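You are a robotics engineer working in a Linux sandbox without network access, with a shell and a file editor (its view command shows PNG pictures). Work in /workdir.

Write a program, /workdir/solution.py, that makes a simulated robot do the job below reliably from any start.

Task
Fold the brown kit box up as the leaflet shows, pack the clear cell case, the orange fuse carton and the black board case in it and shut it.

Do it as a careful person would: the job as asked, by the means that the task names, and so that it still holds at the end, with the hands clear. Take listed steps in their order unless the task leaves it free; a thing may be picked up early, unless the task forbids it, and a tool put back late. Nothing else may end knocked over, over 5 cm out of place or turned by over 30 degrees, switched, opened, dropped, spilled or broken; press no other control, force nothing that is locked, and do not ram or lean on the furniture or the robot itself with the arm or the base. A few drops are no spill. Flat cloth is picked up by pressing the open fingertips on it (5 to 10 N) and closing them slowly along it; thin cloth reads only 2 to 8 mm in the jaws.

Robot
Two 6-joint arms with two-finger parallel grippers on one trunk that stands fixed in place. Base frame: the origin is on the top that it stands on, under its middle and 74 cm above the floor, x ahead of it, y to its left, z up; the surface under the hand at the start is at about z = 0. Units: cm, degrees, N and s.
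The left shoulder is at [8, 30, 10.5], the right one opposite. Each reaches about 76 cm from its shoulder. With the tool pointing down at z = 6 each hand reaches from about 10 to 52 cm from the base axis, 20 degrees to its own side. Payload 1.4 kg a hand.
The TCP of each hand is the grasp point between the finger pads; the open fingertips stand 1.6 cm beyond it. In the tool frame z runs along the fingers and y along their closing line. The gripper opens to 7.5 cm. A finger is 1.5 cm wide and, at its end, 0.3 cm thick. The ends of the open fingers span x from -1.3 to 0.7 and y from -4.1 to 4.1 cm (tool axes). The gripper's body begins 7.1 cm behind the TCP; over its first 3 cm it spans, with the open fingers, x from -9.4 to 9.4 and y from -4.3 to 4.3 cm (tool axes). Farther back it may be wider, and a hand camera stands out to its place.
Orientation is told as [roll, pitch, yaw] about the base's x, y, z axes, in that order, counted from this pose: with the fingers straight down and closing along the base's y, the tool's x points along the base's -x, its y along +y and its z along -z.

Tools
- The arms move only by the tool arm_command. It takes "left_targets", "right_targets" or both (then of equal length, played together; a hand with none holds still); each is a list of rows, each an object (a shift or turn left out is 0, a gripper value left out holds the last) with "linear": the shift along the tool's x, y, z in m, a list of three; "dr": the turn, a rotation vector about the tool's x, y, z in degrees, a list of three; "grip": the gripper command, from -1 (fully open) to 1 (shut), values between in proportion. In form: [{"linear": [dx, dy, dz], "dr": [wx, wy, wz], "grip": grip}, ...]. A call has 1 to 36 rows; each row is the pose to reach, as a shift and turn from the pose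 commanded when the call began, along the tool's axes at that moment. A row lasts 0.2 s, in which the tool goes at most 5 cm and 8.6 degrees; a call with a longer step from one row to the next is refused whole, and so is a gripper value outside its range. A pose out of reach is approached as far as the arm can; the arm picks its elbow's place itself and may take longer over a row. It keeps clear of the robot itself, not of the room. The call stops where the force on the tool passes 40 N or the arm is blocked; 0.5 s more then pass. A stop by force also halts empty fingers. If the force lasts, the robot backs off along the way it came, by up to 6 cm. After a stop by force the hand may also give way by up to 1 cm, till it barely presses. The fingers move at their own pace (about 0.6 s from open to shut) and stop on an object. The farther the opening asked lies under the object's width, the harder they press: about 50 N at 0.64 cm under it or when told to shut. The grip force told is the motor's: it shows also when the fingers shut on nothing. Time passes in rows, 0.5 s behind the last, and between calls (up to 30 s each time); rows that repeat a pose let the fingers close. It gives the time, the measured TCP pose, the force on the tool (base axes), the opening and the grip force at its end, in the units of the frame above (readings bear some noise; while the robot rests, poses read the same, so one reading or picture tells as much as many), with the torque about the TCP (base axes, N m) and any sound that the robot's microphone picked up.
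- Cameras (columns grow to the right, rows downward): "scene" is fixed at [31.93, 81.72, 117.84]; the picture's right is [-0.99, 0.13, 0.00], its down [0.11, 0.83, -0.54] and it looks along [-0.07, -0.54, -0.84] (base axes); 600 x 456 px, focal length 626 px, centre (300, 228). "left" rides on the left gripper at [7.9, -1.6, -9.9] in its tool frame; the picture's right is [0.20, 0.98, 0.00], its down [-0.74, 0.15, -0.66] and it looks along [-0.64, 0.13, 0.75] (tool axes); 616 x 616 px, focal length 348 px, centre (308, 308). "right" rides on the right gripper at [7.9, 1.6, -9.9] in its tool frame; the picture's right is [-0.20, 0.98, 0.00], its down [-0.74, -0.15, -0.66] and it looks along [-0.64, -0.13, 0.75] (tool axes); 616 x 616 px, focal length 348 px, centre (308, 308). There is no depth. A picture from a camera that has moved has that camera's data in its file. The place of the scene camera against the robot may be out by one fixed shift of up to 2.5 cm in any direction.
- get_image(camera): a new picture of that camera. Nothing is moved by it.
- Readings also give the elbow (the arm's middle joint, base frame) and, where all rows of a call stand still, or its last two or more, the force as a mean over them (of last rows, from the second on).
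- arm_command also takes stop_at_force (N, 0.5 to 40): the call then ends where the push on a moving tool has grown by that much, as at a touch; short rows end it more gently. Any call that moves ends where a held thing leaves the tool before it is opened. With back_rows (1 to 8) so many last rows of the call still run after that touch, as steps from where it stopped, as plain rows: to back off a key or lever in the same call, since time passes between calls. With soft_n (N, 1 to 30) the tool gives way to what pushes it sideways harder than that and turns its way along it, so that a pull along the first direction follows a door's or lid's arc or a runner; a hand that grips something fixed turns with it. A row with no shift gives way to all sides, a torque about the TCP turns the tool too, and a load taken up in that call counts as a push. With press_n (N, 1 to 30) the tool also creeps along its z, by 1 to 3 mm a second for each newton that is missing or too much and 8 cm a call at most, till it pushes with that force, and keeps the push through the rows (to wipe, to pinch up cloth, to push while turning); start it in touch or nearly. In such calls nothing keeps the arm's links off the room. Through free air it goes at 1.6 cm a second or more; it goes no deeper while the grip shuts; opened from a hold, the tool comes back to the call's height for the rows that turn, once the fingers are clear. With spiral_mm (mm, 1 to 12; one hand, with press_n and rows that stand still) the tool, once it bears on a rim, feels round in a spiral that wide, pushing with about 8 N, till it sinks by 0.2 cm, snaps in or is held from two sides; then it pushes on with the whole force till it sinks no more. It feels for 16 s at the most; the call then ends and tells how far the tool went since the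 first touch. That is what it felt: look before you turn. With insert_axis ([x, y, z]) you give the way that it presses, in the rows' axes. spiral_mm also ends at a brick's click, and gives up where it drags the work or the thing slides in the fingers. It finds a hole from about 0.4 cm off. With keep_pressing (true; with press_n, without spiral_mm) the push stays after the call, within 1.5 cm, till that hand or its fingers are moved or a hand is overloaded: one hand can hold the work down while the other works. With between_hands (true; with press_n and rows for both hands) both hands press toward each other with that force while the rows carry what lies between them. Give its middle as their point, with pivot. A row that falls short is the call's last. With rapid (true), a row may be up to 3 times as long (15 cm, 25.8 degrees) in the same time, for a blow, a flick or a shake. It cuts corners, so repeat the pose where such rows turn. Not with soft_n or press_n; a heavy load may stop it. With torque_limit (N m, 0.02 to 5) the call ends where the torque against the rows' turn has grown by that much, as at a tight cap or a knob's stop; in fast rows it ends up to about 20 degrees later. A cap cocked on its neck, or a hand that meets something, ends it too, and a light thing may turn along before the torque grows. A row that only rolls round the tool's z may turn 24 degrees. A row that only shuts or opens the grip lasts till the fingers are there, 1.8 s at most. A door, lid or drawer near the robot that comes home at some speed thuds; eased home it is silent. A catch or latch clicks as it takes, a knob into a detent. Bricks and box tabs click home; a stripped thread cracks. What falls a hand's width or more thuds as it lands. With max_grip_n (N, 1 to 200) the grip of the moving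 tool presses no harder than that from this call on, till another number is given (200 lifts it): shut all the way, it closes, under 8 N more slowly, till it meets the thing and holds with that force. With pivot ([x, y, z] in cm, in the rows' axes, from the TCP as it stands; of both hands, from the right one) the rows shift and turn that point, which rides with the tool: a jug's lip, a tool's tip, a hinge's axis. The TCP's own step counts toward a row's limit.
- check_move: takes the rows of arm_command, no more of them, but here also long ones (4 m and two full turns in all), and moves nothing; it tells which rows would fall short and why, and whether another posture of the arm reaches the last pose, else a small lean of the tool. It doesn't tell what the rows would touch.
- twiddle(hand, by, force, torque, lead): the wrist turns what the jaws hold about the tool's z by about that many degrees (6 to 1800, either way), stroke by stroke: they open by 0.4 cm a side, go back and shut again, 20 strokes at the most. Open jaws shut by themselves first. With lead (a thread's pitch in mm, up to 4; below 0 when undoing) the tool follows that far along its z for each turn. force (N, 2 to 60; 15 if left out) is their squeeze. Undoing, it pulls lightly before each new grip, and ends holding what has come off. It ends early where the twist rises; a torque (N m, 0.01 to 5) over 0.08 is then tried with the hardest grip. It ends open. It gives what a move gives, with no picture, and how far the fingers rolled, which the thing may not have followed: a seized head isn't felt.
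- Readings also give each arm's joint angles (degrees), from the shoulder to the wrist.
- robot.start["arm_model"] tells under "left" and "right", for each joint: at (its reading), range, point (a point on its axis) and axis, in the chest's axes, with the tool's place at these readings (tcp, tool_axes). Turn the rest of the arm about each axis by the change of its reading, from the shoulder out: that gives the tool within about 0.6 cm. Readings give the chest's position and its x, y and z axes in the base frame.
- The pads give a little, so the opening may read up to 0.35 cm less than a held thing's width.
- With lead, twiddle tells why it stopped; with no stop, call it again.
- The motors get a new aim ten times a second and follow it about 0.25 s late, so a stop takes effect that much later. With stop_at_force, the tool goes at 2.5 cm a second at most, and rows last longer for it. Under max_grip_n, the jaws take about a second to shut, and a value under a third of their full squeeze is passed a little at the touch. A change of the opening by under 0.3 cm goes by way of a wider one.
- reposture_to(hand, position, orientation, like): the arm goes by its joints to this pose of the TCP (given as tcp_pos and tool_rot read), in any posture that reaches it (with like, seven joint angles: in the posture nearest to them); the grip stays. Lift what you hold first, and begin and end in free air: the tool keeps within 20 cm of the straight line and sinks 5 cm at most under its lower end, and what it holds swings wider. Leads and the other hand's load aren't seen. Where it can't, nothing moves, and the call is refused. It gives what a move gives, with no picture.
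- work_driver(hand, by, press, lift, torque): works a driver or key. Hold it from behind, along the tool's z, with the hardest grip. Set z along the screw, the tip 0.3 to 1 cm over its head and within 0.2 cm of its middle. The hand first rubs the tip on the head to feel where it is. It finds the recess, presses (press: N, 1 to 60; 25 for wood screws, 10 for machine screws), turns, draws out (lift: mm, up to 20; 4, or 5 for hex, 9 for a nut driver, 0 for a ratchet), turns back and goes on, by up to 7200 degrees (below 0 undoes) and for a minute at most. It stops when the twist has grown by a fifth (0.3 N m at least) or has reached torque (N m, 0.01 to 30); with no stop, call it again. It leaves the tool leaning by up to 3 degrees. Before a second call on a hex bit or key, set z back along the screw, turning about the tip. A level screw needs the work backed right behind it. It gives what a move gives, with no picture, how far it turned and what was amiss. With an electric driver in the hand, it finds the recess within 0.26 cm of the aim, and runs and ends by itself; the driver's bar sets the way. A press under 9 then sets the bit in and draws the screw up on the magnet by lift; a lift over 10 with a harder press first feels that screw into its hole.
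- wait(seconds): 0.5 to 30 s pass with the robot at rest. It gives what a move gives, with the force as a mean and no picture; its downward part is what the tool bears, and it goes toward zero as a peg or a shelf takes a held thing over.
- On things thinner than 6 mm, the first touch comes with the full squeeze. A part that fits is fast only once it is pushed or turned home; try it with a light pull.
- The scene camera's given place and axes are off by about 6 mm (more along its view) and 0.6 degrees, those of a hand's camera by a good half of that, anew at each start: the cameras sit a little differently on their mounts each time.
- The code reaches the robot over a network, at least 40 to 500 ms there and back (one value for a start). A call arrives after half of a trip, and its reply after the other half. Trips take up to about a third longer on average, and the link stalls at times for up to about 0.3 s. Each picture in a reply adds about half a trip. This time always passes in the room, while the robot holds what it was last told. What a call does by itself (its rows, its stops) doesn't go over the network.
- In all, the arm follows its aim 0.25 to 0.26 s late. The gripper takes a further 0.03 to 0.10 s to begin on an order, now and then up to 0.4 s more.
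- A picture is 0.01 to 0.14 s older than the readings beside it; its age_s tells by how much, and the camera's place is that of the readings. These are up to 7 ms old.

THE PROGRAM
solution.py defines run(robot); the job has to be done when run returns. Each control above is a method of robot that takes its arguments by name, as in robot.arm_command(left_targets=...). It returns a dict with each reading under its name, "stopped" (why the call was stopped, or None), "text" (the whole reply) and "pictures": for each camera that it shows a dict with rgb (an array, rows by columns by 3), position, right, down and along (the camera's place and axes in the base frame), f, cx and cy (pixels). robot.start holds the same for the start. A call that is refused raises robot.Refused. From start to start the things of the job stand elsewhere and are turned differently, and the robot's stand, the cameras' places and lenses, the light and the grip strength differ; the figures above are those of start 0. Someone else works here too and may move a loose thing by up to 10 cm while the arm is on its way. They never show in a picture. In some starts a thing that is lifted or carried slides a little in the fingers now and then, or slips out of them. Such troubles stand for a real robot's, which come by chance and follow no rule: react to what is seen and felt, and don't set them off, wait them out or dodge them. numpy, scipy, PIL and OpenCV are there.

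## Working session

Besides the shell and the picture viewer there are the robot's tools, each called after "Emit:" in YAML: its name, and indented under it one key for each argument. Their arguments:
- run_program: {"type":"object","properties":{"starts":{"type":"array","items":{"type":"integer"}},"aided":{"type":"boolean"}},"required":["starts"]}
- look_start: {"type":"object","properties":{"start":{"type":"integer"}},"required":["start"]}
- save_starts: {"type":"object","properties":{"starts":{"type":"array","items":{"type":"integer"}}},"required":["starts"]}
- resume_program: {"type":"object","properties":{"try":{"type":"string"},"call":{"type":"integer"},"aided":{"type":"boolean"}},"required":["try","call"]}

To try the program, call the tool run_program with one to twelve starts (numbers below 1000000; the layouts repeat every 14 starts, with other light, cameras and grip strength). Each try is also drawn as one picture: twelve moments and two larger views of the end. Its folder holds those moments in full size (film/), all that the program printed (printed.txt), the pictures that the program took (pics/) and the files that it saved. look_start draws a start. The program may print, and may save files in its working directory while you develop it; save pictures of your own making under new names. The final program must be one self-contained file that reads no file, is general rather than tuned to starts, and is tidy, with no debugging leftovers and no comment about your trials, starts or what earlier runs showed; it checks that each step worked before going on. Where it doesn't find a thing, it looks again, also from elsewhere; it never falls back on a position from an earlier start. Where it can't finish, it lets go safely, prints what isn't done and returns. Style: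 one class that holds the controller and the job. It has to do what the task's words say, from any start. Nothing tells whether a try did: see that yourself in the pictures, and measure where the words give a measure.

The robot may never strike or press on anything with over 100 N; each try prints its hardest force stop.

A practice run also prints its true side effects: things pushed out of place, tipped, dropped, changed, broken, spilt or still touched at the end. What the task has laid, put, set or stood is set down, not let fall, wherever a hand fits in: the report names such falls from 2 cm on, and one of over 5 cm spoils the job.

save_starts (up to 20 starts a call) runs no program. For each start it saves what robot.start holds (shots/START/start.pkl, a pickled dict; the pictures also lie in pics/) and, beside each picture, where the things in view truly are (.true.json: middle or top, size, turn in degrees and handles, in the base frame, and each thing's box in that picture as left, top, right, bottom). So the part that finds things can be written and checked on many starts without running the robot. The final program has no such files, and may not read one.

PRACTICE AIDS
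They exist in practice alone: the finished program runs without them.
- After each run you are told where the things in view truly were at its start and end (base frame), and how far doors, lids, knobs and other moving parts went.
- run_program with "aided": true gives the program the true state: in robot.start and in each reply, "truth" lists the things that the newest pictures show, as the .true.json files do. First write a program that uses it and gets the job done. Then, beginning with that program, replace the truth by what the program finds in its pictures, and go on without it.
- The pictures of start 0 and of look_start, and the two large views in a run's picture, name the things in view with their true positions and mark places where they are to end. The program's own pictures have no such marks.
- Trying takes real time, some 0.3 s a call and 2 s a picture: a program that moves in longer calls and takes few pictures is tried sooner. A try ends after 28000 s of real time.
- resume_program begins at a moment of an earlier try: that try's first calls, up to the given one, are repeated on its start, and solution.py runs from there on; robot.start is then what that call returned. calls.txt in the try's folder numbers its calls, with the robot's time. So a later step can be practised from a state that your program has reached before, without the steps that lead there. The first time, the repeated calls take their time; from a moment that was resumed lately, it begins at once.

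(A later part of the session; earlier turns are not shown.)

```bash
cd /workdir; cat src/00_head.py src/05_box.py
```

```text
"""Folds the kit box, packs the three things and shuts the lid.

Lengths are in cm, angles in degrees, forces in N. The box frame has its origin in the middle of the
box's floor, X toward the lid and Y to the left of that.
"""
import re
from collections import namedtuple
from contextlib import suppress
from itertools import product

import cv2
import numpy as np
from scipy import ndimage
from scipy.spatial.transform import Rotation

X, Y, Z = np.eye(3)
HANDS = ('left', 'right')
SIDE = {'left': 1, 'right': -1}
OTHER = {'left': 'right', 'right': 'left'}

# ---------------------------------------------------------------- the arms
JOINTS = [0, 1, 3, 4, 5, 6]
LIMITS = np.array([[-148, -88, 2, -88, 2, -118], [173, 118, 175, 88, 178, 118]], float)
STIFFNESS = np.array([80, 80, 80, 10, 10, 10.])          # N m per radian
FRICTION = np.array([.25, .65, .4, .55, .5, .45])         # degrees that a moving joint trails its aim
SWING = np.array([1, 1, 1, .6, .6, .4])                   # how much a degree of each joint moves the hand
DOWN = np.diag([-1., 1, -1])
TIP = np.array([0, 0, 1.6])
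OPEN = 7.5
SLACK = .3                                                # play between the motors' readings and loaded fingertips
HOVER = 3.2 * Z
PARKED = np.array([0, -42, 95, 78, 90, 0.])

# Balls round the links: link number, place in the link's axes, radius.
BALLS = np.array([
    [0, 0, 0, -2, 4.5], [1, 0, 0, 0, 4.5], [1, 0, 0, 7, 3.5], [1, 0, 0, 13, 3.5], [1, 0, 0, 20, 3.8],
    [2, 0, 0, 0, 5], [2, 5, 0, 5, 4.4], [2, 11, 0, 6, 3.3], [2, 17, 0, 6, 3.3], [3, 0, 0, 0, 3.8],
    [3, 5.5, 0, -7.4, 4.6], [4, 0, 0, 0, 3.6], [5, -4.4, 0, -13, 3.6],
    [5, -1.8, 2.2, -8.4, 2.7], [5, -1.8, -2.2, -8.4, 2.7], [5, -6.8, 2.2, -8.4, 2.7], [5, -6.8, -2.2, -8.4, 2.7],
    [5, 3.8, -.9, -11.5, 1.3], [5, 8.4, -1.6, -10.4, 2.3],
    [5, -1.6, 1, -4.5, 2.3], [5, -1.6, -1, -4.5, 2.3], [5, -6, 1, -5, 2.1], [5, -6, -1, -5, 2.1],
    [5, -1.2, .3, -1.4, 1.7], [5, -1.2, -.3, -1.4, 1.7], [5, 0, .1, .8, .8], [5, 0, -.1, .8, .8]])
FEET = np.array([(6, 30 * s + y, 2.6) for s in (1, -1) for y in (-7.3, -3.6, 3.6, 7.3)])      # balls round the arms' base plates
WRIST, CAMERA, FINGERS = 9, 17, 19                        # first ball of each group

# One point of a hand's way: fingertips' middle, tool axes, opening, force to exert, and which finger exerts it.
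Way = namedtuple('Way', 'tip axes width force finger', defaults=(0., np.zeros(3), 0))


def vec(*values):
    return np.array(values, float)


def unit(v):
    return v / np.linalg.norm(v, axis=-1, keepdims=True)


def cos(degrees):
    return np.cos(np.radians(degrees))


def sin(degrees):
    return np.sin(np.radians(degrees))


def wrap(degrees):
    return (degrees + 180) % 360 - 180


def heading(degrees):
    return vec(cos(degrees), sin(degrees), 0)


def apply(R, v):
    return (R @ np.asarray(v, float)[..., None])[..., 0]


def inverse(R):
    return np.swapaxes(R, -1, -2)


def about(axis, degrees):
    """Turn about a unit axis; degrees may be an array."""
    K = np.cross(np.eye(3), axis)
    a = np.radians(np.asarray(degrees, float))[..., None, None]
    return np.eye(3) + np.sin(a) * K + (1 - np.cos(a)) * (K @ K)


def spin(rotation_vector):
    angle = np.linalg.norm(rotation_vector)
    return about(np.asarray(rotation_vector) / angle, angle) if angle > 1e-12 else np.eye(3)


def spin_of(R):
    return Rotation.from_matrix(R).as_rotvec(degrees=True)


def tool_axes(along, closing):
    """Axes of a tool whose fingers point along one line and close as nearly as may be along another."""
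    z = unit(along)
    y = unit(closing - z * (closing @ z))
    return np.array([np.cross(y, z), y, z]).T


def links(hand, q):
    """Origins and axes of the six links for joint angles q; the last is the TCP with the tool's axes."""
    side, q = SIDE[hand], np.asarray(q, float)
    R = [about(Z, -side * q[..., 0])]
    for axis, angle in ((Y, q[..., 1]), (Y, q[..., 2] - 90), (Y, q[..., 3] - 90), (X, side * (q[..., 4] - 90))):
        R.append(R[-1] @ about(axis, angle))
    R.append(R[-1] @ about(Z, side * q[..., 5]) @ DOWN)
    p = [vec(6, 30 * side, 6.4) + 0 * R[0][..., 0]]
    for k, step in ((0, (2, 0, 4.1)), (1, (0, 0, 26.4)), (2, (24.5, 0, 6)), (3, (0, 0, -7.4)), (5, (4.4, 0, 16.6))):
        p.append(p[-1] + R[k] @ vec(*step))
    return np.stack(p, -2), np.stack(R, -3)


def joint_angles(hand, tcp, axes):
    """Joint angles for a pose of the TCP, and the cm by which it lies inside the arm's reach."""
    side = SIDE[hand]
    wrist = tcp - axes @ vec(4.4, 0, 16.6) - vec(6, 30 * side, 10.5)
    azimuth = np.degrees(np.arctan2(wrist[..., 1], wrist[..., 0]))
    M = about(Z, -azimuth) @ axes @ DOWN
    pitch = np.degrees(np.arctan2(M[..., 0, 2], M[..., 2, 2]))
    sway = -np.degrees(np.arcsin(np.clip(M[..., 1, 2], -1, 1)))
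    roll = np.degrees(np.arctan2(M[..., 1, 0], M[..., 1, 1]))
    out = np.hypot(wrist[..., 0], wrist[..., 1]) - 2 + 7.4 * sin(pitch)
    up = wrist[..., 2] + 7.4 * cos(pitch)
    upper, fore = 26.4, np.hypot(24.5, 6)
    bend = np.arccos(np.clip((out ** 2 + up ** 2 - upper ** 2 - fore ** 2) / (2 * upper * fore), -1, 1))
    shoulder = np.degrees(np.arctan2(out, up) - np.arctan2(fore * np.sin(bend), upper + fore * np.cos(bend)))
    elbow = np.degrees(bend + np.arctan2(6, 24.5))
    nod = wrap(pitch + 180 - shoulder - elbow)
    q = np.stack([-side * azimuth, shoulder, elbow, nod, 90 + side * sway, side * roll], -1)
    return q, upper + fore - np.hypot(out, up)


def within_limits(q):
    """Degrees between joint angles and the nearest limit."""
    return np.minimum(q - LIMITS[0], LIMITS[1] - q).min(-1)


def joint_lines(hand, p, R):
    """A point and the direction of each joint's axis."""
    side = SIDE[hand]
    axes = [-side * R[..., 0, :, 2], R[..., 1, :, 1], R[..., 2, :, 1], R[..., 3, :, 1], side * R[..., 4, :, 0], side * R[..., 4, :, 2]]
    return p[..., [0, 1, 2, 3, 4, 4], :], np.stack(axes, -2)


def joint_torques(hand, p, R, point, force):
    """Torques (N m) of a force at a point of the tool about the six joints."""
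    pivots, axes = joint_lines(hand, p, R)
    return np.sum(axes * np.cross(point[..., None, :] - pivots, np.asarray(force, float)[..., None, :]), -1) / 100


def weight_torques(hand, q):
    """Torques (N m) of the links' weights about the six joints."""
    p, R = links(hand, q)
    pivots, axes = joint_lines(hand, p, R)
    gripper = p[..., 5:, :] + R[..., 5:, :, :] @ vec(-4.4, 0, -9.5)
    middles = np.concatenate([(p[..., 1:5, :] + p[..., [2, 3, 4, 4], :]) / 2, gripper], -2)
    borne = np.triu(np.ones((6, 5)), -1) * vec(1.2, 1, .45, .4, .7)
    moments = borne @ middles - borne.sum(1)[:, None] * pivots
    return .0981 * (axes[..., 1] * moments[..., 0] - axes[..., 0] * moments[..., 1])


def balls(hand, q, width):
    """Middles of the balls that stand for an arm."""
    p, R = links(hand, q)
    link = BALLS[:, 0].astype(int)
    local = np.broadcast_to(BALLS[:, 1:4], np.shape(q)[:-1] + (len(BALLS), 3)).copy()
    local[..., CAMERA:FINGERS, 1] *= SIDE[hand]
    local[..., FINGERS:, 1] += np.sign(BALLS[FINGERS:, 2]) * np.asarray(width, float)[..., None] / 2
    return p[..., link, :] + apply(R[..., link, :, :], local)


def gaps(a, radii_a, b, radii_b):
    """Least gap between two sets of balls."""
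    squares = (a ** 2).sum(-1)[..., None] + (b ** 2).sum(-1)[..., None, :] - 2 * a @ inverse(b)
    return (np.sqrt(np.maximum(squares, 0)) - radii_a[:, None] - radii_b).min((-1, -2))


def block(middle, yaw, size, slope=0.):
    """Planes of an upright block standing on the table; its -Y face may lean back by slope."""
    R = about(Z, yaw)
    normals = np.array([R @ X, -R @ X, R @ Y, R @ (-Y * cos(slope) + Z * sin(slope)), Z])
    foot = vec(middle[0], middle[1], 0)
    points = foot + np.array([R @ X * size[0], -R @ X * size[0], R @ Y * size[1], -R @ Y * size[1], 2 * Z * size[2]]) / 2
    return normals, np.sum(normals * points, 1)


# ---------------------------------------------------------------- the box
CARD = .3
Panel = namedtuple('Panel', 'parent hinge outward outline')


def both_halves(half):
    return half + [(x, -y) for x, y in half[::-1]]


def cut_panels():
    """The blank as it lies flat: each panel with its parent, a point of its crease, the way it runs on, its outline."""
    panels = {'floor': (None, (0, 0), X, both_halves([(6.4, 9.15), (-6.4, 9.15)])),
              'front': ('floor', (-6.4, 0), -X, both_halves([(-6.4, 9.15), (-10.33, 9.15)])),
              'rim': ('front', (-10.33, 0), -X, both_halves([(-10.33, 8.87), (-11.02, 8.86)])),
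              'inner': ('rim', (-11.02, 0), -X, both_halves([(-11.02, 8.86), (-14.57, 8.59), (-14.58, 6.9), (-14.87, 6.7),
                                                             (-14.87, 3.5), (-14.58, 3.3)])),
              'back': ('floor', (6.4, 0), X, both_halves([(10.3, 8.95), (6.4, 8.95)])),
              'lid': ('back', (10.3, 0), X, both_halves([(22.13, 8.7), (10.3, 8.7)])),
              'flap': ('lid', (22.13, 0), X, both_halves([(25.15, 7.04), (22.13, 8.17)]))}
    for name, s in SIDE.items():
        def flip(points):
            return [(x, y * s) for x, y in points[::s]]
        side = name + ' side'
        panels[side] = ('floor', (0, 9.15 * s), Y * s, flip([(6.05, 9.15), (6.05, 13.03), (-6.05, 13.03), (-6.05, 9.15)]))
        panels[name + ' front ear'] = (side, (-6.05, 11 * s), -X, flip(
            [(-6.05, 9.45), (-6.05, 12.83), (-8.96, 12.83), (-11, 11.82), (-11, 9.45)]))
        panels[name + ' back ear'] = (side, (6.05, 11 * s), X, flip(
            [(10.8, 9.45), (10.8, 11.81), (8.76, 12.82), (6.05, 12.82), (6.05, 9.45)]))
        panels[name + ' wing'] = ('lid', (17.3, 8.7 * s), Y * s, flip(
            [(21.44, 8.7), (20.27, 11.76), (14.37, 11.76), (12.78, 10.96), (11.44, 9.92), (10.84, 8.7)]))
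    return {name: Panel(parent, vec(*hinge, CARD / 2), outward, np.array([(x, y, CARD / 2) for x, y in outline]))
            for name, (parent, hinge, outward, outline) in panels.items()}


PANELS = cut_panels()


def frame_of(pose):
    """Axes and origin of something that lies on the table at (x, y, yaw)."""
    return about(Z, pose[2]), vec(pose[0], pose[1], 0)


def distance(a, b):
    """How far two poses lie apart; four degrees count as a cm."""
    return np.linalg.norm((a - b)[..., :2], axis=-1) + np.abs(wrap((a - b)[..., 2])) / 4


def panel_frames(pose, folds):
    """For each panel, the turn and shift that take it from the flat blank to its place."""
    frames = {'floor': frame_of(pose)}
    for name, panel in PANELS.items():
        if panel.parent:
            R, t = frames[panel.parent]
            fold = about(np.cross(panel.outward, Z), folds.get(name, 0.))
            frames[name] = R @ fold, t + R @ (panel.hinge - fold @ panel.hinge)
    return frames


def spread(outline, step):
    """Points along a flat outline and over its inside."""
    points = [a + (b - a) * k for a, b in zip(outline, np.roll(outline, -1, 0))
              for k in np.arange(0, 1, 1 / np.ceil(np.linalg.norm(b - a) / step))]
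    low, high = outline.min(0), outline.max(0)
    contour = outline[:, :2].astype(np.float32)
    points += [vec(x, y, low[2]) for x in np.arange(low[0] + step, high[0], step)
               for y in np.arange(low[1] + step, high[1], step) if cv2.pointPolygonTest(contour, (x, y), True) > step / 3]
    return np.array(points)


PANEL_POINTS = {name: spread(panel.outline, 1.8) for name, panel in PANELS.items()}


def box_points(pose, folds, without=()):
    return np.vstack([PANEL_POINTS[name] @ R.T + t for name, (R, t) in panel_frames(pose, folds).items()
                      if name not in without])


def placed(ways, pose):
    """Ways given in the box frame, in the robot's frame."""
    R, t = frame_of(pose)
    return [w._replace(tip=R @ w.tip + t, axes=R @ w.axes, force=R @ w.force) for w in ways]


def stacked(ways):
    """The fields of a list of ways as arrays."""
    return Way(*(np.array(field, float) for field in zip(*ways)))


def chosen(rows, index):
    """Some rows of arrays that belong together."""
    return type(rows)(*(field[index] for field in rows))


def between(start, ways, step, turn=6., newtons=3.):
    """The ways with as many points between them as keep each row within a step, a turn and a change of force."""
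    rows = []
    for end in ways:
        rotation = spin_of(inverse(start.axes) @ end.axes)
        count = max(np.linalg.norm(end.tip - start.tip) / step, np.linalg.norm(rotation) / turn,
                    np.linalg.norm(end.force - start.force) / newtons, abs(end.width - start.width) / 1.5)
        count = max(1, int(np.ceil(count - 1e-6)))
        for k in np.arange(1, count + 1) / count:
            rows.append(Way(start.tip + (end.tip - start.tip) * k, start.axes @ spin(rotation * k),
                            start.width + (end.width - start.width) * k,
                            start.force + (end.force - start.force) * k, end.finger))
        start = end
    return rows


def pad(point, push, finger, tilt=4., width=OPEN, force=np.zeros(3), lean=0.):
    """The pose that has the end of one finger's inner face at a point, facing the way of the push."""
    across = push * cos(tilt) + Z * sin(tilt)
    axes = about(across, lean) @ tool_axes(push * sin(tilt) - Z * cos(tilt), -finger * across)
    return Way(point + across * width / 2, axes, width, force, finger)


def leaning(azimuth, lean, roll):
    """Axes of a tool whose wrist stands off toward an azimuth, rolled about its fingers."""
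    return about(Z, azimuth) @ about(Y, lean) @ about(Z, roll) @ DOWN


def arc(hinge, push, angle, radius):
    """A point of a panel that has been raised by an angle from lying flat against the push."""
    return hinge + (Z * sin(angle) - push * cos(angle)) * radius


def normal(push, angle):
    """The way in which such a panel moves on."""
    return push * sin(angle) + Z * cos(angle)


def prise_ways(hinge, push, length, squeeze, finger):
    """Raises a flat panel a little, by the friction of a finger that is pushed hard against its edge."""
    def at(angle, beyond=0., height=-.15, force=0 * Z):
        return pad(arc(hinge, push, angle, length + beyond) + height * Z, push, finger, 7, 4.5, force)

    def lifting(a):
        return at(a, 0, -.12, (1.2 + min(4.5, .3 * a)) * normal(push, a) - arc(0, push, a, squeeze))

    return {'down': [at(0, 1.4, 3), at(0, 1.1, .5), at(0, .9, force=-6 * Z)],
            'bite': [at(0, force=squeeze * push - 6 * Z)],
            'lift': [at(0, force=squeeze * push)] + [lifting(a) for a in (5, 10, 15, 20, 25)],
            'let go': [at(25), at(25, 1.4)]}


def crease_ways(hinge, push, length, angle, finger):
    """Sweeps a panel that stands a little off the table over to an angle, and follows it back to its rest."""
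    def at(a, force=0 * Z, clear=0.):
        point = arc(hinge, push, a, length - 1) - .15 * normal(push, a)
        if a < 88:
            point = arc(hinge, push, a, length) - Z - .15 * push
< truncated 53 characters >ec(-99, -99, .15)), push, finger, 10, 4.5, force)

    sweep = [at(45, 9 * push + Z)]
    sweep += [at(a, 4.5 * normal(push, a) + 1.5 * push) for a in np.arange(60, angle - 10, 15)]
    sweep += [at(angle, 8 * normal(push, angle))] * 3
    back = [at(a, clear=.4) for a in (*np.arange(angle - 20, 85, -20), 70)]
    return {'sweep': sweep, 'back': back + [back[-1]._replace(tip=back[-1].tip + 5 * Z)]}


def finger_end(depth):
    """Corners of the shut fingers' last cm, from the tip, in the tool's axes."""
    return np.array([(x, s * (.25 + .17 * d), -d) for d in (0, depth) for x in (.7, -.4 - .9 * d) for s in (1, -1)])


def ear_ways(side, end, lean, leaning_to, heel):
    """Leads an ear round its upright crease with the shut fingertips, then sets the side upright again.

    Directions are told as the ear's angle at which its outer face looks that way; heel is a first and a last one.
    Gives None unless the very tips touch the ear at first: a touch higher up would push the side over instead.
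    """
    def outside(a):
        return side * Y * cos(a) + end * X * sin(a)

    def axes_at(a):
        return about(np.cross(Z, outside(leaning_to)), lean) @ tool_axes(-Z, np.cross(Z, outside(np.interp(a, (0, 150), heel))))

    def reach(a, depth):
        return (-finger_end(depth) @ axes_at(a).T @ outside(a)).max()

    def at(a, clear=0., newtons=0., above=0.):
        height = np.interp(a, (0, 70), (.9, 2.2))
        tip = vec(6.05 * end, 9.45 * side, height + above) + 3.4 * outside(a + 90)
        return Way(tip + (.15 + clear + reach(a, 3.3 - height)) * outside(a), axes_at(a), 0., -newtons * outside(a))

    def beside(clear, height, newtons=0.):
        return Way(vec(4 * end, (9.3 + reach(0, 1) + clear) * side, height), axes_at(0), 0., -newtons * side * Y)

    if any((-finger_end(1)[4:] @ axes_at(a).T @ outside(a)).max() > reach(a, 0) - .06 for a in (-10, 10, 30)):
        return None
    return {'down': [at(-40, 1, above=4), at(-40, 1)],
            'sweep': [at(a, newtons=1.2) for a in (-25, -5, 15, 35, 55, 75, 95, 115, 135, 148)],
            'back': [at(a, .3) for a in (125, 100, 75)] + [at(75, .3, above=3)],
            'square': [beside(1.3, 5.2), beside(1.3, 2.8), beside(-.15, 2.8, 1.5), beside(1, 2.8), beside(1, 5.2)]}


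def side_grip(side, x, closing, lean):
    """The jaws round a standing side."""
    return Way(vec(x, 9.4 * side, 1.3), about(Y, lean) @ tool_axes(-Z, closing * Y), 3.5)


def tipped(end, angle):
    """Turn and shift that tip the box over the crease of its front (-1) or back (1) wall."""
    R, hinge = about(Y, end * angle), vec(6.4 * end, 0, .15)
    return R, hinge - R @ hinge


def chain_ways(hinge, push, reach, finger, angles):
    """Raises a row of panels whose end is a little off the table through some angles."""
    def at(a):
        overlap, tilt = np.interp(a, (14, 32, 50, 70), (1.6, 2, 2.2, 2.1)), np.interp(a, (50, 70, 90), (20, 12, 0))
        tip = arc(hinge, push, a, reach) - overlap * Z if a < 70 else arc(hinge, push, a, reach - overlap)
        return pad(tip - .15 * push, push, finger, tilt, 4.5, 26 / reach * unit(push + normal(push, a)))

    return {'under': [pad(arc(hinge, push, 0, reach + 1) + h * Z, push, finger, 20, 4.5) for h in (3.5, .15)],
            'raise': [at(a) for a in angles]}


def roll_ways(y, finger):
    """Starts the rim's first crease, rolls the inner wall over the ears and pushes its foot home."""
    upright, foot = pad(0, X, finger, 0).axes, vec(-6.4, y, .15)

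    def pinching(front, newtons=0., width=0.):
        return Way(arc(foot, X, front, 3.93) + .25 * Z, upright, width, -newtons * normal(X, front))

    def pressing(x, z, force=0 * Z, tilt=0., width=4.):
        return pad(vec(x, y, z), -X, -finger, tilt, width, force)

    def clinching(tilt, newtons):
        return pressing(-5.5, 1.15, -newtons * Z, tilt, 1.1 + .03 * tilt)._replace(width=0.)

    def rolling(front, rim, inner, newtons, slant=0., tilt=0.):
        angle = front + rim + inner
        x, _, z = arc(foot, X, front, 3.93) + arc(0, X, front + rim, .69) + arc(0, X, angle, 2.9) - .15 * normal(X, angle)
        return pressing(x - .25 * (angle < 180), z, newtons * normal(X, angle + slant), tilt)

    return {'pinch': [pinching(90, width=2.)] + [pinching(90)] * 2,
            'bend': [pinching(a, n) for a, n in ((70, 0), (50, 3), (28, 6), (8, 6))],
            'leave': [pinching(45), pinching(45, width=4.), pressing(-7, 8.3)],
            'behind': [pressing(-14, 8.3), pressing(-14, 4.2)],
            'roll': [rolling(20, 42, 0, 0), rolling(38, 44, 0, 1), rolling(55, 46, 0, 2), rolling(72, 48, 0, 3),
                     rolling(86, 52, 3, 3.5), rolling(90, 64, 8, 5)],
            'tuck': [rolling(90, 74, 16, 7.5, 10), rolling(90, 78, 35, 8.5, 10, 3), rolling(90, 80, 55, 8, 0, 6),
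                     rolling(90, 84, 75, 8, -10, 7)],
            'inside': [pressing(-4.3, 6.5), pressing(-4.3, 1.6)],
            'near': [pressing(-4.6, 1.2, -7 * X, 4, 2.4)] * 2,
            'clinch': [clinching(0, 0)] * 4,
            'latch': [clinching(tilt, 8) for tilt in (0, 7, 12, 17, 22)],
            'off': [pressing(-5, 1.2, tilt=8, width=3.)] * 2 + [pressing(-4.8, 6)]}


def slanted(push, lean, roll, sway=0.):
    """Axes of a tool whose wrist trails a push by lean and stands to one side of it by sway."""
    return about(push, sway) @ leaning(np.degrees(np.arctan2(-push[1], -push[0])), lean, roll)


def touching(point, push, axes, depth, force):
    """The shut fingers, at some depth from their tip, against a point."""
    along = axes[:, 2]
    facing = unit(push - along * (push @ along))
    return Way(point + depth * along - facing * (finger_end(depth)[4:] @ axes.T @ facing).max(), axes, 0., force)


def pushing(end, push, angle, axes, overlap, force=0 * Z):
    """The shut fingers against the outer face of a raised panel, reaching over its end by overlap."""
    outside = -normal(push, angle)
    depth = overlap if axes[:, 2] @ outside > -.1 else 0.
    return touching(end + .15 * outside - (overlap - depth) * arc(0, push, angle, 1), push, axes, depth, force)


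def ramp_ways(hinge, push, length, angle, newtons, roll, sway):
    """Sets the fingers as a ramp under a wing or flap of the raised lid, and sweeps it over once the lid is flat."""
    def at(a, force=0 * Z, shift=0 * Z):
        axes = slanted(push, np.interp(a, (40, 110), (34 if roll else 28, 18)), roll, sway)
        way = pushing(arc(hinge, push, a, length), push, a, axes, np.interp(a, (45, 85, 130), (1.7, 1.3, .8)), force)
        sunk = max(.3 - (way.tip + finger_end(1) @ axes.T)[:, 2].min(), 0) * (a < 90)
        return way._replace(tip=way.tip + shift + sunk * Z)

    return {'under': [at(38, shift=-2.8 * push + 5 * Z), at(38, shift=-2.8 * push), at(38)],
            'sweep': [at(a, newtons * normal(push, max(a, 78))) for a in (*range(45, angle - 8, 15), angle, angle, angle)],
            'back': [at(a, shift=-.4 * push) for a in (*range(angle - 20, 85, -20), 75)] + [at(75, shift=5 * Z - push)]}


def lid_end(y, angle):
    """A point of the flap's crease; the lid turns first about the back wall's foot and then about its top."""
    return arc(vec(6.4, y, .15), -X, min(angle, 90), 3.9) + arc(0, -X, angle, 11.83)


def back_ways(y, roll, sway):
    """Raises the back wall by the lid's end."""
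    def at(a, newtons=0., shift=0 * Z):
        way = pushing(lid_end(y, a), -X, a, slanted(-X, np.interp(a, (20, 90), (20, 12)), roll, sway), 1.8, newtons * normal(-X, a))
        return way._replace(tip=way.tip + shift)

    return {'under': [at(10, shift=1.8 * X + 7 * Z), at(10, shift=1.8 * X)],
            'raise': [at(10, 1)] + [at(a, 2) for a in (22, 35, 50, 65, 80, 92, 100)],
            'back': [at(a, shift=.5 * X) for a in (90, 75, 60, 45)] + [at(42, shift=2 * X + 5 * Z)]}


def shut_ways(y, finger, sway, start, angle):
    """Draws the lid over from an angle with one finger, folds the flap under with the other and presses the lid home."""
    def at(a, lean, forward=0., down=0., shift=0 * Z, width=6.8):
        point = lid_end(y, a) - np.interp(a, (50, 130), (1.8, 2.2)) * arc(0, -X, max(a, 90 + lean), 1) - .2 * normal(-X, a)
        return pad(point + shift, -X, finger, -lean, width, -forward * X - down * Z, sway)

    draw = [(47, start), (62, start + 3, 1, -.5), (75, start + 8, 1.5), (90, start + 10, 2, 1),
            (104, start + 10, 2, 2.5), (116, start + 10, 1.5, 3), (131, start / 2 + 6, .5, 3.5)]
    draw = [row for row in draw if row[0] > angle - 8]
    above = np.interp(angle, (47, 90), (5, 3))
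    return {'behind': [at(angle - 5, draw[0][1], shift=2 * X + above * Z), at(angle - 5, draw[0][1], shift=1.5 * X)],
            'draw': [at(*row) for row in draw],
            'swing': [at(143, 4, 0, 4), at(150, -8, 0, 3.5)],
            'cradle': [at(150, -12, 0, 3, width=3.7), at(150, 4, -1, 3, width=3.6)],
            'fold': [at(151, 13, -5, 3.5, width=3.2), at(154, 18, -5, 3.5, width=2.8)],
            'tuck': [at(a, lean, -5, 3.5, width=2.8) for a, lean in ((160, 20), (165, 22), (170, 24))],
            'press': [at(171, 20, 0, 4, width=3.6), at(172, 5, 0, 4, width=4.4), at(176, -6, 0, 6, width=4.4),
                      at(181, -10, 0, 8, width=4.4)]}


def stoppers(y):
    """Ways (stacked) in which the shut fingertips can stand against the back wall."""
    return stacked([touching(vec(6.55, y, 2.2), -X, leaning(azimuth, lean, roll), 0., -5 * X)
                    for azimuth, lean in ((0, 18), (0, 30), (40, 22), (-40, 22), (40, 35), (-40, 35), (60, 38), (-60, 38))
                    for roll in range(0, 360, 30)])


def holds(points, newtons, pull=0 * Z, height=CARD):
    """Ways (stacked) in which the shut fingertips can press on some points of the card."""
    axes = leaning(*np.array(list(product(range(0, 360, 30), (12, 25, 38), range(0, 360, 45)))).T)
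    tips = np.repeat([(point[0], point[1], height) for point in points], len(axes), 0)
    return Way(tips, np.tile(axes, (len(points), 1, 1)), 0 * tips[:, 0], 0 * tips + pull - newtons * Z, 0 * tips[:, 0])


def eased(way, shift=0 * Z):
    """A way without its force, shifted."""
    return way._replace(tip=way.tip + shift, force=0 * Z)


# Ways to hold the box (stacked), the standing card to keep clear of, and the stages that the hold lasts for.
Hold = namedtuple('Hold', 'ways card stages', defaults=(None,))
# A way to do a step: the working hand, its ways stage by stage, and the other hand's holds.
Option = namedtuple('Option', 'hand stages holds')
# An option with the room that it leaves and with one way for each hold.
Plan = namedtuple('Plan', 'room hand stages holds')
NO_PLAN = Plan(-1., None, None, None)


# Poses of the box near which both arms have room for a step, when the table is free on the robot's left.
STATIONS = {'left side': [(21, 19, 135)], 'right side': [(18, 14, 150)],
            'right back ear': [(22, 16, 135)], 'right front ear': [(17, 12, 140)],
            'left front ear': [(19, 16, 135), (29, 26, 100)], 'left back ear': [(24, 20, 150), (29, 26, 60)],
            'front crease': [(20, 5, 75)], 'front': [(20, 5, 75)], 'back crease': [(20, 5, 75), (17, 12, 30)],
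            'left wing': [(17, 12, 30)], 'right wing': [(23, 30, -50), (23, 22, -110)], 'flap': [(22, 16, -105)],
            'back': [(24, 12, -105)], 'pack': [(19, 11, -60), (19, 4, 15)], 'shut': [(19, 11, -60), (19, 4, 15)]}
BENCH, BENCH_RADIUS = vec(23, 15, 0), 30.                 # the room that the box needs on its way between them
OVERHANG = 6.                                             # how far flat card may stand out over the table's edge


def outcomes(step):
    """The folds that a step should leave, and then others that it may leave."""
    side, kind = step.split()[0], step.split()[-1]
    creases, *angles = {
        'side': ((step, side + ' front ear', side + ' back ear'), (89, -25, -25), (68, 0, 0), (35, 0, 0), (4, 0, 0)),
        'ear': ((step, side + ' side'), (90, 89), (50, 89), (15, 89), (-25, 89)),
        'crease': ((side,), (12,), (2,)),
        'front': (('front', 'rim', 'inner'), (89, 84, 96), (60, 50, 50), (55, 45, 0), (50, 0, 0), (20, 45, 0), (10, 0, 0)),
        'wing': ((step, 'back'), (97, 12), (72, 12), (45, 12), (10, 12)),
        'flap': ((step, 'back'), (68, 12), (95, 12), (40, 12), (10, 12)),
        'back': (('back',), (47,), (30,), (12,)),
        'shut': (('back', 'lid', 'flap'), (88, 92, 88), (88, 70, 75), (70, 55, 75), (51, 51, 75), (47, 0, 70))}[kind]
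    return [dict(zip(creases, folds)) for folds in angles]


class Trouble(Exception):
    """A step cannot be done."""


# ---------------------------------------------------------------- the things to pack
HIDDEN, OTHER_SORT, TABLE, BROWN, PAPER, GREEN, ORANGE, YELLOW = range(8)
# Length, width and height; its Y in the box; the size of what isn't clear; the sort of its pixels and how well they fill it.
Item = namedtuple('Item', 'size slot seen sort share')
ITEMS = {'clear cell case': Item(vec(7.4, 4.4, 2.3), 5., vec(6.7, 3.6, 2.1), GREEN, .8),
         'orange fuse carton': Item(vec(7.2, 3.2, 2.8), 0., vec(7.2, 3.2, 2.8), ORANGE, .85),
         'black board case': Item(vec(7.7, 4.5, 2.2), -5., vec(7.7, 4.5, 2.2), YELLOW, .55)}


def item_points(name, pose):
    """Points on the top of a thing that lies at (x, y, yaw)."""
    R, t = frame_of(pose)
    return np.array([(x, y, 1) for x in (-.5, -.17, .17, .5) for y in (-.5, 0, .5)]) * ITEMS[name].size @ R.T + t


def glide(corners, pivot, step=1.5, turn=5.):
    """Poses (x, y, yaw) along straight legs, turning about a point that lies on the thing's X axis."""
    corners = np.array([(*(vec(x, y, 0) + pivot * heading(yaw))[:2], yaw) for x, y, yaw in corners])
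    poses = np.vstack([corners[:1]] + [
        np.linspace(a, b, 2 + int(max(np.linalg.norm((b - a)[:2]) / step, abs(b - a)[2] / turn)))[1:]
        for a, b in zip(corners, corners[1:])])
    return poses - pivot * np.c_[cos(poses[:, 2]), sin(poses[:, 2]), 0 * poses[:, 2]]


def round_the_base(hand, start, end):
    """Three poses between two others, on an arc that keeps well off an arm's base."""
    base, k = vec(6, 30 * SIDE[hand], 0), vec(.25, .5, .75)
    x, y, yaw = (np.array([start, end]) - base).T
    radius, azimuth, yaw = (a + (b - a) * k for a, b in (np.hypot(x, y), np.arctan2(y, x), yaw))
    radius = np.maximum(radius, 23)
    return base + np.c_[radius * np.cos(azimuth), radius * np.sin(azimuth), yaw]


def riding(way, poses):
    """A way that is fixed to a thing, at each of the thing's poses."""
    R, ones = about(Z, poses[:, 2]), np.ones(len(poses))
    return Way(R @ way.tip + poses * vec(1, 1, 0), R @ way.axes, way.width * ones, R @ way.force, way.finger * ones)


def pose_held(hand, grip):
    """The pose of a thing, from the pose of the hand and of its grip on the thing."""
    R = hand.axes @ grip.axes.T
    yaw = np.degrees(np.arctan2(R[1, 0] - R[0, 1], R[0, 0] + R[1, 1]))
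    return vec(*(hand.tip - about(Z, yaw) @ grip.tip)[:2], yaw)
```

```bash
cd /workdir; cat src/07_state.py src/10_motion.py
```

```text
# ---------------------------------------------------------------- what the pictures correct
# For each arm: its joints' offsets and sag, its stand's turn and shift, its tool's turn, its camera's turn and shift.
# Then the scene camera's turn and shift, the box's pose, its folds, and the shake of a camera in one picture.
CREASES = list(PANELS)[1:]
SLOTS = {'left': slice(0, 27), 'right': slice(27, 54), 'scene': slice(54, 60), 'pose': slice(60, 63),
         'folds': slice(63, -6), 'shake': slice(-6, None)}
ARM_USUAL = np.r_[np.zeros(6), 0, .03, -.1, .7, .9, 0, 0, -.4, np.zeros(13)]
ARM_UNSURE = np.r_[1, 1, 2, 3, 2, 2, .01, .1, .15, .6, .7, .3, np.repeat([.8, .6, 1, .5, .25], 3)]
USUAL = np.r_[ARM_USUAL, ARM_USUAL, np.zeros(15 + len(CREASES))]
UNSURE = np.r_[ARM_UNSURE, ARM_UNSURE, np.repeat([.6, 1.5], 3), 3, 3, 8, np.full(len(CREASES), .4), np.repeat([.12, .05], 3)]
LOOSE = vec(2, 2, 6)


def lineage(name):
    return [name] + lineage(PANELS[name].parent) if PANELS[name].parent else []


CARRIED = {crease: [name for name in PANELS if crease in lineage(name)] for crease in CREASES}


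def error_rates(hand, q, point):
    """How the tool turns (three rows) and a point of it shifts (three more) with each error of an arm and of a camera there."""
    p, R = links(hand, q)
    (pivots, axes), tool, none = joint_lines(hand, p, R), R[5].T, np.zeros((3, 3))
    turns = np.vstack([axes, axes * weight_torques(hand, q)[:, None], np.eye(3), none, tool, tool, none])
    shifts = np.radians(np.cross(turns, point - np.vstack([pivots] * 2 + [p[0]] * 6 + [p[5]] * 3 + [point] * 6)))
    shifts[15:18], shifts[24:] = np.eye(3), tool
    return np.c_[turns, shifts].T


def fold_slots(creases):
    return [SLOTS['folds'].start + CREASES.index(name) for name in creases]


def loosened(doubt, slots, spread_):
    """A covariance in which some values have become unsure by so much more."""
    doubt, slots = doubt.copy(), np.arange(len(doubt))[slots]
    doubt[slots, slots] += np.square(spread_)
    return doubt


def corrected(doubt, rates, misses, noises):
    """The Kalman filter's change of the state, and the covariance that is left."""
    weighted = rates.T / noises ** 2
    after = np.linalg.solve(np.eye(len(doubt)) + doubt @ weighted @ rates, doubt)
    after = (after + after.T) / 2
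    return after @ weighted @ misses, after


def box_in(state):
    return state[SLOTS['pose']].copy(), dict(zip(CREASES, state[SLOTS['folds']]))


# The outcome of fitting the box to a picture: state, covariance, and how many points of its outline agree and disagree.
Fit = namedtuple('Fit', 'state doubt right wrong')

class BoxPacker:
    """Moves the two arms, looks through the cameras and does the job."""

    def __init__(self, robot):
        self.robot, self.readings, self.clicks = robot, robot.start, 0
        self.random = np.random.default_rng(0)
        self.state, self.doubt = USUAL.copy(), np.diag(UNSURE ** 2)
        self.errors = {camera: self.state[SLOTS[camera]] for camera in (*HANDS, 'scene')}
        self.sent = {hand: self.read_angles(hand) for hand in HANDS}       # the joint aims that the robot has
        self.wanted = dict(self.sent)                                      # the joint angles that they are to bring
        self.aim = {hand: self.here(hand) for hand in HANDS}               # the same as ways
        self.trailing = {hand: np.zeros(6) for hand in HANDS}
        self.unsettled = set(HANDS)
        self.tints, self.last_views, self.views = {}, {}, []
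        self.table = np.full(GROUND.shape[:2], 9.)                         # cm inside the table's edge
        self.blocks, self.items, self.aside, self.packed = [], {}, [], []
        self.begun = False                                                 # whether the present step has touched the card
        self.mirror = 1                                                    # -1 where the table is free on the right

    @property
    def pose(self):
        return box_in(self.state)[0]

    @pose.setter
    def pose(self, pose):
        self.state[SLOTS['pose']] = pose

    @property
    def folds(self):
        return box_in(self.state)[1]

    def expect(self, folds, spread_=6.):
        """Takes some creases to stand at about these angles."""
        slots = fold_slots(folds)
        self.state[slots] = list(folds.values())
        self.doubt[slots] = self.doubt[:, slots] = 0
        self.doubt = loosened(self.doubt, slots, spread_)

    def loosen(self, spread_):
        """Takes the box to have been moved a little."""
        raised = fold_slots(name for name, angle in self.folds.items() if abs(angle) > 5)
        self.doubt = loosened(loosened(self.doubt, SLOTS['pose'], spread_), raised, 1.5)

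    # ------------------------------------------------------------ where the hands are
    def read_angles(self, hand):
        """The joint angles, taken from the finer readings of the TCP."""
        axes = Rotation.from_euler('xyz', self.readings[hand + '_tool_rot'], degrees=True).as_matrix() @ DOWN
        return joint_angles(hand, vec(*self.readings[hand + '_tcp_pos']), axes)[0]

    def tool(self, hand, q, errors=None):
        """True place of the TCP and true tool axes at joint readings q."""
        e = self.errors[hand] if errors is None else errors
        p, R = links(hand, q + e[:6] + e[6:12] * weight_torques(hand, q))
        stand, foot = spin(e[12:15]), vec(6, 30 * SIDE[hand], 6.4)
        return (p[..., 5, :] - foot) @ stand.T + foot + e[15:18], stand @ R[..., 5, :, :] @ spin(e[18:21])

    def angles(self, hand, tip, axes):
        """Joint readings at which the fingertips truly have this pose, and how far that is within reach."""
        e = self.errors[hand]
        stand, foot = spin(e[12:15]), vec(6, 30 * SIDE[hand], 6.4)
        q, reach = joint_angles(hand, (tip - axes @ TIP - foot - e[15:18]) @ stand + foot,
                                stand.T @ axes @ spin(-e[18:21]))
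        return q - e[:6] - e[6:12] * weight_torques(hand, q - e[:6]), reach

    def way_at(self, hand, q, width):
        tcp, axes = self.tool(hand, q)
        return Way(tcp + axes @ TIP, axes, width)

    def here(self, hand):
        return self.way_at(hand, self.read_angles(hand), min(self.readings[hand + '_gripper_width'], OPEN))

    def strain(self, hand, q, rows):
        """Degrees by which the soft joints must be led past q to exert the rows' forces."""
        p, R = links(hand, q)
        contact = TIP + (rows.finger * rows.width / 2)[..., None] * Y
        point = p[..., 5, :] + apply(R[..., 5, :, :], contact)
        return np.degrees(joint_torques(hand, p, R, point, rows.force) / STIFFNESS)

    # ------------------------------------------------------------ room to move
    def room(self, hand, q, width, points=None):
        """Least gap of an arm to the table, the trunk, its own base, the fixed things and some points."""
        middle, radius = balls(hand, q, width), BALLS[:, 4]
        body, own = self.body_room(hand, middle), slice(WRIST, -4)
        gap = np.minimum(body, (middle[..., own, 2] - radius[own]).min(-1))
        for normals, offsets in self.blocks:
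            gap = np.minimum(gap, ((middle[..., 4:, :] @ normals.T - offsets).max(-1) - radius[4:]).min(-1))
        if points is not None and len(points):
            gap = np.minimum(gap, gaps(middle[..., WRIST:, :], radius[WRIST:], points, np.zeros(len(points))))
        return gap

    @staticmethod
    def body_room(hand, middle):
        radius, height = BALLS[:, 4], middle[..., 2]
        trunk = np.hypot(middle[..., 0] - .3 + .33 * np.clip(height - 10, 0, 50), middle[..., 1]) - radius
        base = np.minimum(gaps(middle[..., WRIST + 1:, :], radius[WRIST + 1:], middle[..., :5, :], radius[:5]),
                          gaps(middle[..., WRIST + 1:, :], radius[WRIST + 1:], FEET, np.full(len(FEET), 4.3)))
        return np.minimum((trunk - np.interp(height, (4.5, 12.5), (6, 2.5))).min(-1), base - .5)

    def rate(self, hand, rows, points=None):
        """How much room (cm) the rows leave, and the arm's balls at them, both as it stands and as it is led."""
        q, reach = self.angles(hand, rows.tip, rows.axes)
        led = q + self.strain(hand, q, rows)
        true = q + self.errors[hand][:6]
        margin = np.minimum(within_limits(led), within_limits(q)) / 3
        stiff = (np.minimum(q[..., 2], led[..., 2]) - 25) / 3
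        led_balls = balls(hand, led, rows.width)
        ahead = np.linalg.norm(links(hand, led)[0][..., 5, :] - links(hand, q)[0][..., 5, :], axis=-1)
        room = np.min([margin, stiff, reach * 5, 14 - ahead, self.room(hand, true, rows.width, points),
                       self.body_room(hand, led_balls)], 0)
        return room, np.stack([balls(hand, true, rows.width), led_balls])

    def free_room(self, hand, q, width, points):
        """The room that an arm has in free air, also from the other arm."""
        other, true = OTHER[hand], q + self.errors[hand][:6]
        others = balls(other, np.array([self.wanted[other], self.sent[other]]), self.aim[other].width).reshape(-1, 3)
        middle = balls(hand, true, width)
        return np.min([self.room(hand, true, width, points), middle[:, -2:, 2].min(1) - 2,
                       gaps(middle, BALLS[:, 4], others, np.tile(BALLS[:, 4], 2)) - 1], 0)

    def obstacles(self, but=None):
        """Points on the standing parts of the box and on the things to pack."""
        points = [item_points(name, pose) for name, pose in self.items.items() if name != but]
        if but != 'box':
            points.append(box_points(self.pose, self.folds))
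        points = np.vstack([np.zeros((0, 3))] + points)
        return points[points[:, 2] > .8]

    # ------------------------------------------------------------ moving
    def call(self, control, **arguments):
        try:
            self.readings = control(**arguments)
        except self.robot.Refused as refusal:
            raise Trouble(f'a move was refused ({refusal})') from refusal
        self.clicks += self.readings['text'].count('click')

    def pause(self, seconds):
        self.call(self.robot.wait, seconds=seconds)

    def rows_for(self, hand, path):
        """A path of joint angles and openings, with as many points between as the robot's rows need."""
        path = np.vstack([np.r_[self.sent[hand], path[0, 6]], path])
        path[1:, :6] = np.clip(path[1:, :6], LIMITS[0] + .7, LIMITS[1] - .7)
        p, R = links(hand, path[:, :6])
        steps = np.linalg.norm(np.diff(p[:, 5], axis=0), axis=1) / 4.2
        turns = np.linalg.norm(spin_of(inverse(R[:-1, 5]) @ R[1:, 5]), axis=1) / 7.5
        counts = np.ceil(np.maximum(np.maximum(steps, turns), .1)).astype(int)
        at = np.concatenate([k + np.arange(1, n + 1) / n for k, n in enumerate(counts)])
        return np.array([np.interp(at, np.arange(len(path)), column) for column in path.T]).T

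    def targets_for(self, hand, rows):
        p0, R0 = (field[5] for field in links(hand, self.sent[hand]))
        p, R = (field[:, 5] for field in links(hand, rows[:, :6]))
        return [{'linear': shift.tolist(), 'dr': turn.tolist(), 'grip': float(np.clip(1 - 2 * width / OPEN, -1, 1))}
                for shift, turn, width in zip((p - p0) @ R0 / 100, spin_of(R0.T @ R), rows[:, 6])]

    def send(self, paths, **options):
        """Plays paths of joint angles and openings for one or both hands."""
        while paths:
            paths = {hand: self.rows_for(hand, path) for hand, path in paths.items()}
            count = min(max(map(len, paths.values())), 22)
            rows = {hand: path[np.minimum(np.arange(count), len(path) - 1)] for hand, path in paths.items()}
            self.call(self.robot.arm_command, **{hand + '_targets': self.targets_for(hand, rows[hand]) for hand in rows}, **options)
            self.sent.update({hand: rows[hand][-1, :6] for hand in rows})
            stop = self.readings['stopped'] or 'out of reach' in self.readings['text'] and 'a pose was out of reach'
            if stop:
                self.sent.update({hand: self.read_angles(hand) for hand in rows})
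                self.unsettled.update(HANDS)
                if 'left the tool' not in stop:
                    for hand in rows:
                        self.wanted[hand], self.aim[hand] = self.sent[hand], self.here(hand)
                    raise Trouble(stop)
                count = int(re.search(r'row (\d+)', stop)[1]) - 1
            paths = {hand: path[min(count, len(path) - 1):] for hand, path in paths.items() if stop or count < len(path)}

    def lead(self, hand, q):
        """The joint aims that bring the joints to q against their friction."""
        aims = []
        for row in q:
            self.trailing[hand] = np.clip(self.trailing[hand] + (row - self.wanted[hand]) / .15, -1, 1)
            self.wanted[hand] = row
            aims.append(row + self.trailing[hand] * FRICTION)
        return np.array(aims)

    def move(self, ways, step=2., **options):
        """Takes the fingertips of one or both hands along ways in the robot's frame."""
        paths = {}
        for hand, list_ in ways.items():
            rows = between(self.aim[hand], list_, step)
            self.aim[hand], rows = rows[-1], stacked(rows)
            q = self.angles(hand, rows.tip, rows.axes)[0]
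            paths[hand] = np.c_[self.lead(hand, q) + self.strain(hand, q, rows), rows.width]
        self.send(paths, **options)

    def work(self, ways, step=2., **options):
        """The same for ways in the box frame."""
        self.move({hand: placed(list_, self.pose) for hand, list_ in ways.items()}, step, **options)

    def lag(self, hand, push):
        """How many cm the fingertips trail their aim along a push, and how many cm they give to each newton of it."""
        aim, q = self.aim[hand]._replace(force=push), self.wanted[hand]
        give = links(hand, q + self.strain(hand, q, stacked([aim]))[0])[0][5] - links(hand, q)[0][5]
        return (aim.tip - self.here(hand).tip) @ push, give @ push * 1.1

    def follow(self, hand, ways, most, step=1., slack=SLACK, patience=1):
        """Pushes something along ways in the box frame, with as much more or less force as keeps the fingers on them."""
        extra = 0.
        for way in between(self.aim[hand], placed(ways, self.pose), step, newtons=30):
            newtons = np.linalg.norm(way.force)
            push = way.force / max(newtons, 1e-6)
            for _ in range(patience):
                extra = np.clip(extra, -newtons, most - newtons)
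                self.move({hand: [way._replace(force=push * (newtons + extra))]}, .5)
                if not newtons:
                    break
                behind, give = self.lag(hand, push)
                extra += .8 * (behind + slack) / give
                if behind + slack < .35:
                    break

    def rise(self, hand, height):
        """Eases off and takes the fingertips straight up."""
        now = eased(self.aim[hand])
        self.move({hand: [now, eased(now, max(height - now.tip[2], 0) * Z)]})

    def route(self, hand, goal, width):
        """Joint angles that lead to the goal through free air, or None."""
        points, start = self.obstacles(), self.wanted[hand]

        def line(a, b):
            return np.linspace(a, b, int(np.abs((b - a) * SWING).max() / 2.5) + 2)[1:]

        def free_part(q):
            near = np.min([ends[k] - .3 + np.abs((q - end) * SWING).max(1) / 15 for k, end in enumerate((start, goal))], 0)
            return np.argmin(np.r_[self.free_room(hand, q, width, points) > np.minimum(1.5, near), False])

        def grow(tree, toward):
            nearest = min(tree, key=lambda branch: np.abs((branch[-1] - toward) * SWING).sum())
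            q = line(nearest[-1], toward)
            count = free_part(q)
            count = count if count == len(q) else count - 2
            if count > 0:
                tree.append(nearest + [q[count - 1]])
            return count == len(q)

        if within_limits(goal) < 0:
            return None
        ends, trees = self.free_room(hand, np.array([start, goal]), width, points), ([[start]], [[goal]])
        met = grow(trees[0], goal)
        for attempt in range(1500):
            if met:
                break
            first, second = trees[attempt % 2], trees[1 - attempt % 2]
            toward = first[self.random.integers(len(first))][-1] + self.random.normal(size=6) * 12 / SWING - vec(0, 8, 0, 0, 0, 0)
            grow(first, np.clip(toward, LIMITS[0] + vec(5, 35, 25, 5, 20, 3), LIMITS[1] - vec(5, 5, 15, 3, 20, 3)))
            met = grow(second, first[-1][-1])
        if not met:
            return None
        corners, path = trees[0][-1] + trees[1][-1][::-1], [start]
        while len(corners) > 1:
            reach = next((k for k in range(len(corners) - 1, 1, -1)
                          if free_part(line(corners[0], corners[k])) == len(line(corners[0], corners[k]))), 1)
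            path.extend(line(corners[0], corners[reach]))
            corners = corners[reach:]
        return np.array(path[1:])

    def travel(self, hand, way):
        """Takes a hand to a pose in the robot's frame by any free route."""
        goal = self.angles(hand, way.tip, way.axes)[0]
        q = self.route(hand, goal, max(way.width, self.aim[hand].width))
        if q is None:
            raise Trouble(f'the {hand} arm has no free way')
        self.aim[hand], q = eased(way), q[::-2][::-1]
        self.send({hand: np.c_[self.lead(hand, q), np.full(len(q), way.width)]})

    def settle(self, hand):
        """Gives the arm its place anew in so many words, for all other moves only count from the last."""
        q = self.wanted[hand] + np.where(self.wanted[hand] > LIMITS.mean(0), -2, 2)
        p, R = links(hand, q)
        angles = Rotation.from_matrix(R[5] @ DOWN).as_euler('xyz', degrees=True)
        self.call(self.robot.reposture_to, hand=hand, position=p[5].tolist(), orientation=angles.tolist(),
                  like=np.insert(q, 2, 0).tolist())
        self.sent[hand] = self.wanted[hand] = q
        self.aim[hand] = self.way_at(hand, q, self.aim[hand].width)
        self.unsettled.discard(hand)

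    def park(self, hand, needed=None):
        """Folds an arm up over its base, turned away from the places that are needed."""
        def room(q):
            return min(gaps(balls(hand, q, OPEN)[2:], BALLS[2:, 4], needed, np.full(len(needed), 4.)), self.room(hand, q, OPEN), 3)

        q = PARKED if needed is None else max((PARKED + vec(turn, 0, 0, 0, 0, 0) for turn in (0, -30, 30, -60, -90)), key=room)
        if np.abs(self.wanted[hand] - q).max() > 5:
            self.travel(hand, self.way_at(hand, q, self.aim[hand].width))
        if hand in self.unsettled:
            self.settle(hand)

    def park_both(self):
        with suppress(Trouble):
            self.park(HANDS[0])
        for hand in HANDS[::-1]:
            self.park(hand)

    def let_go(self):
        """Has both hands ease off, open where they hold something, and lift clear."""
        for hand in HANDS:
            now, width = eased(self.aim[hand]), self.readings[hand + '_gripper_width']
            if self.readings[hand + '_gripper_force'] > 3 and width > .1:
                now = now._replace(width=min(width + 1.2, OPEN))
            with suppress(Trouble):
                self.move({hand: [now] * 2}, 1.)
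                self.rise(hand, max(7, min(now.tip[2] + 3, 13)))
```

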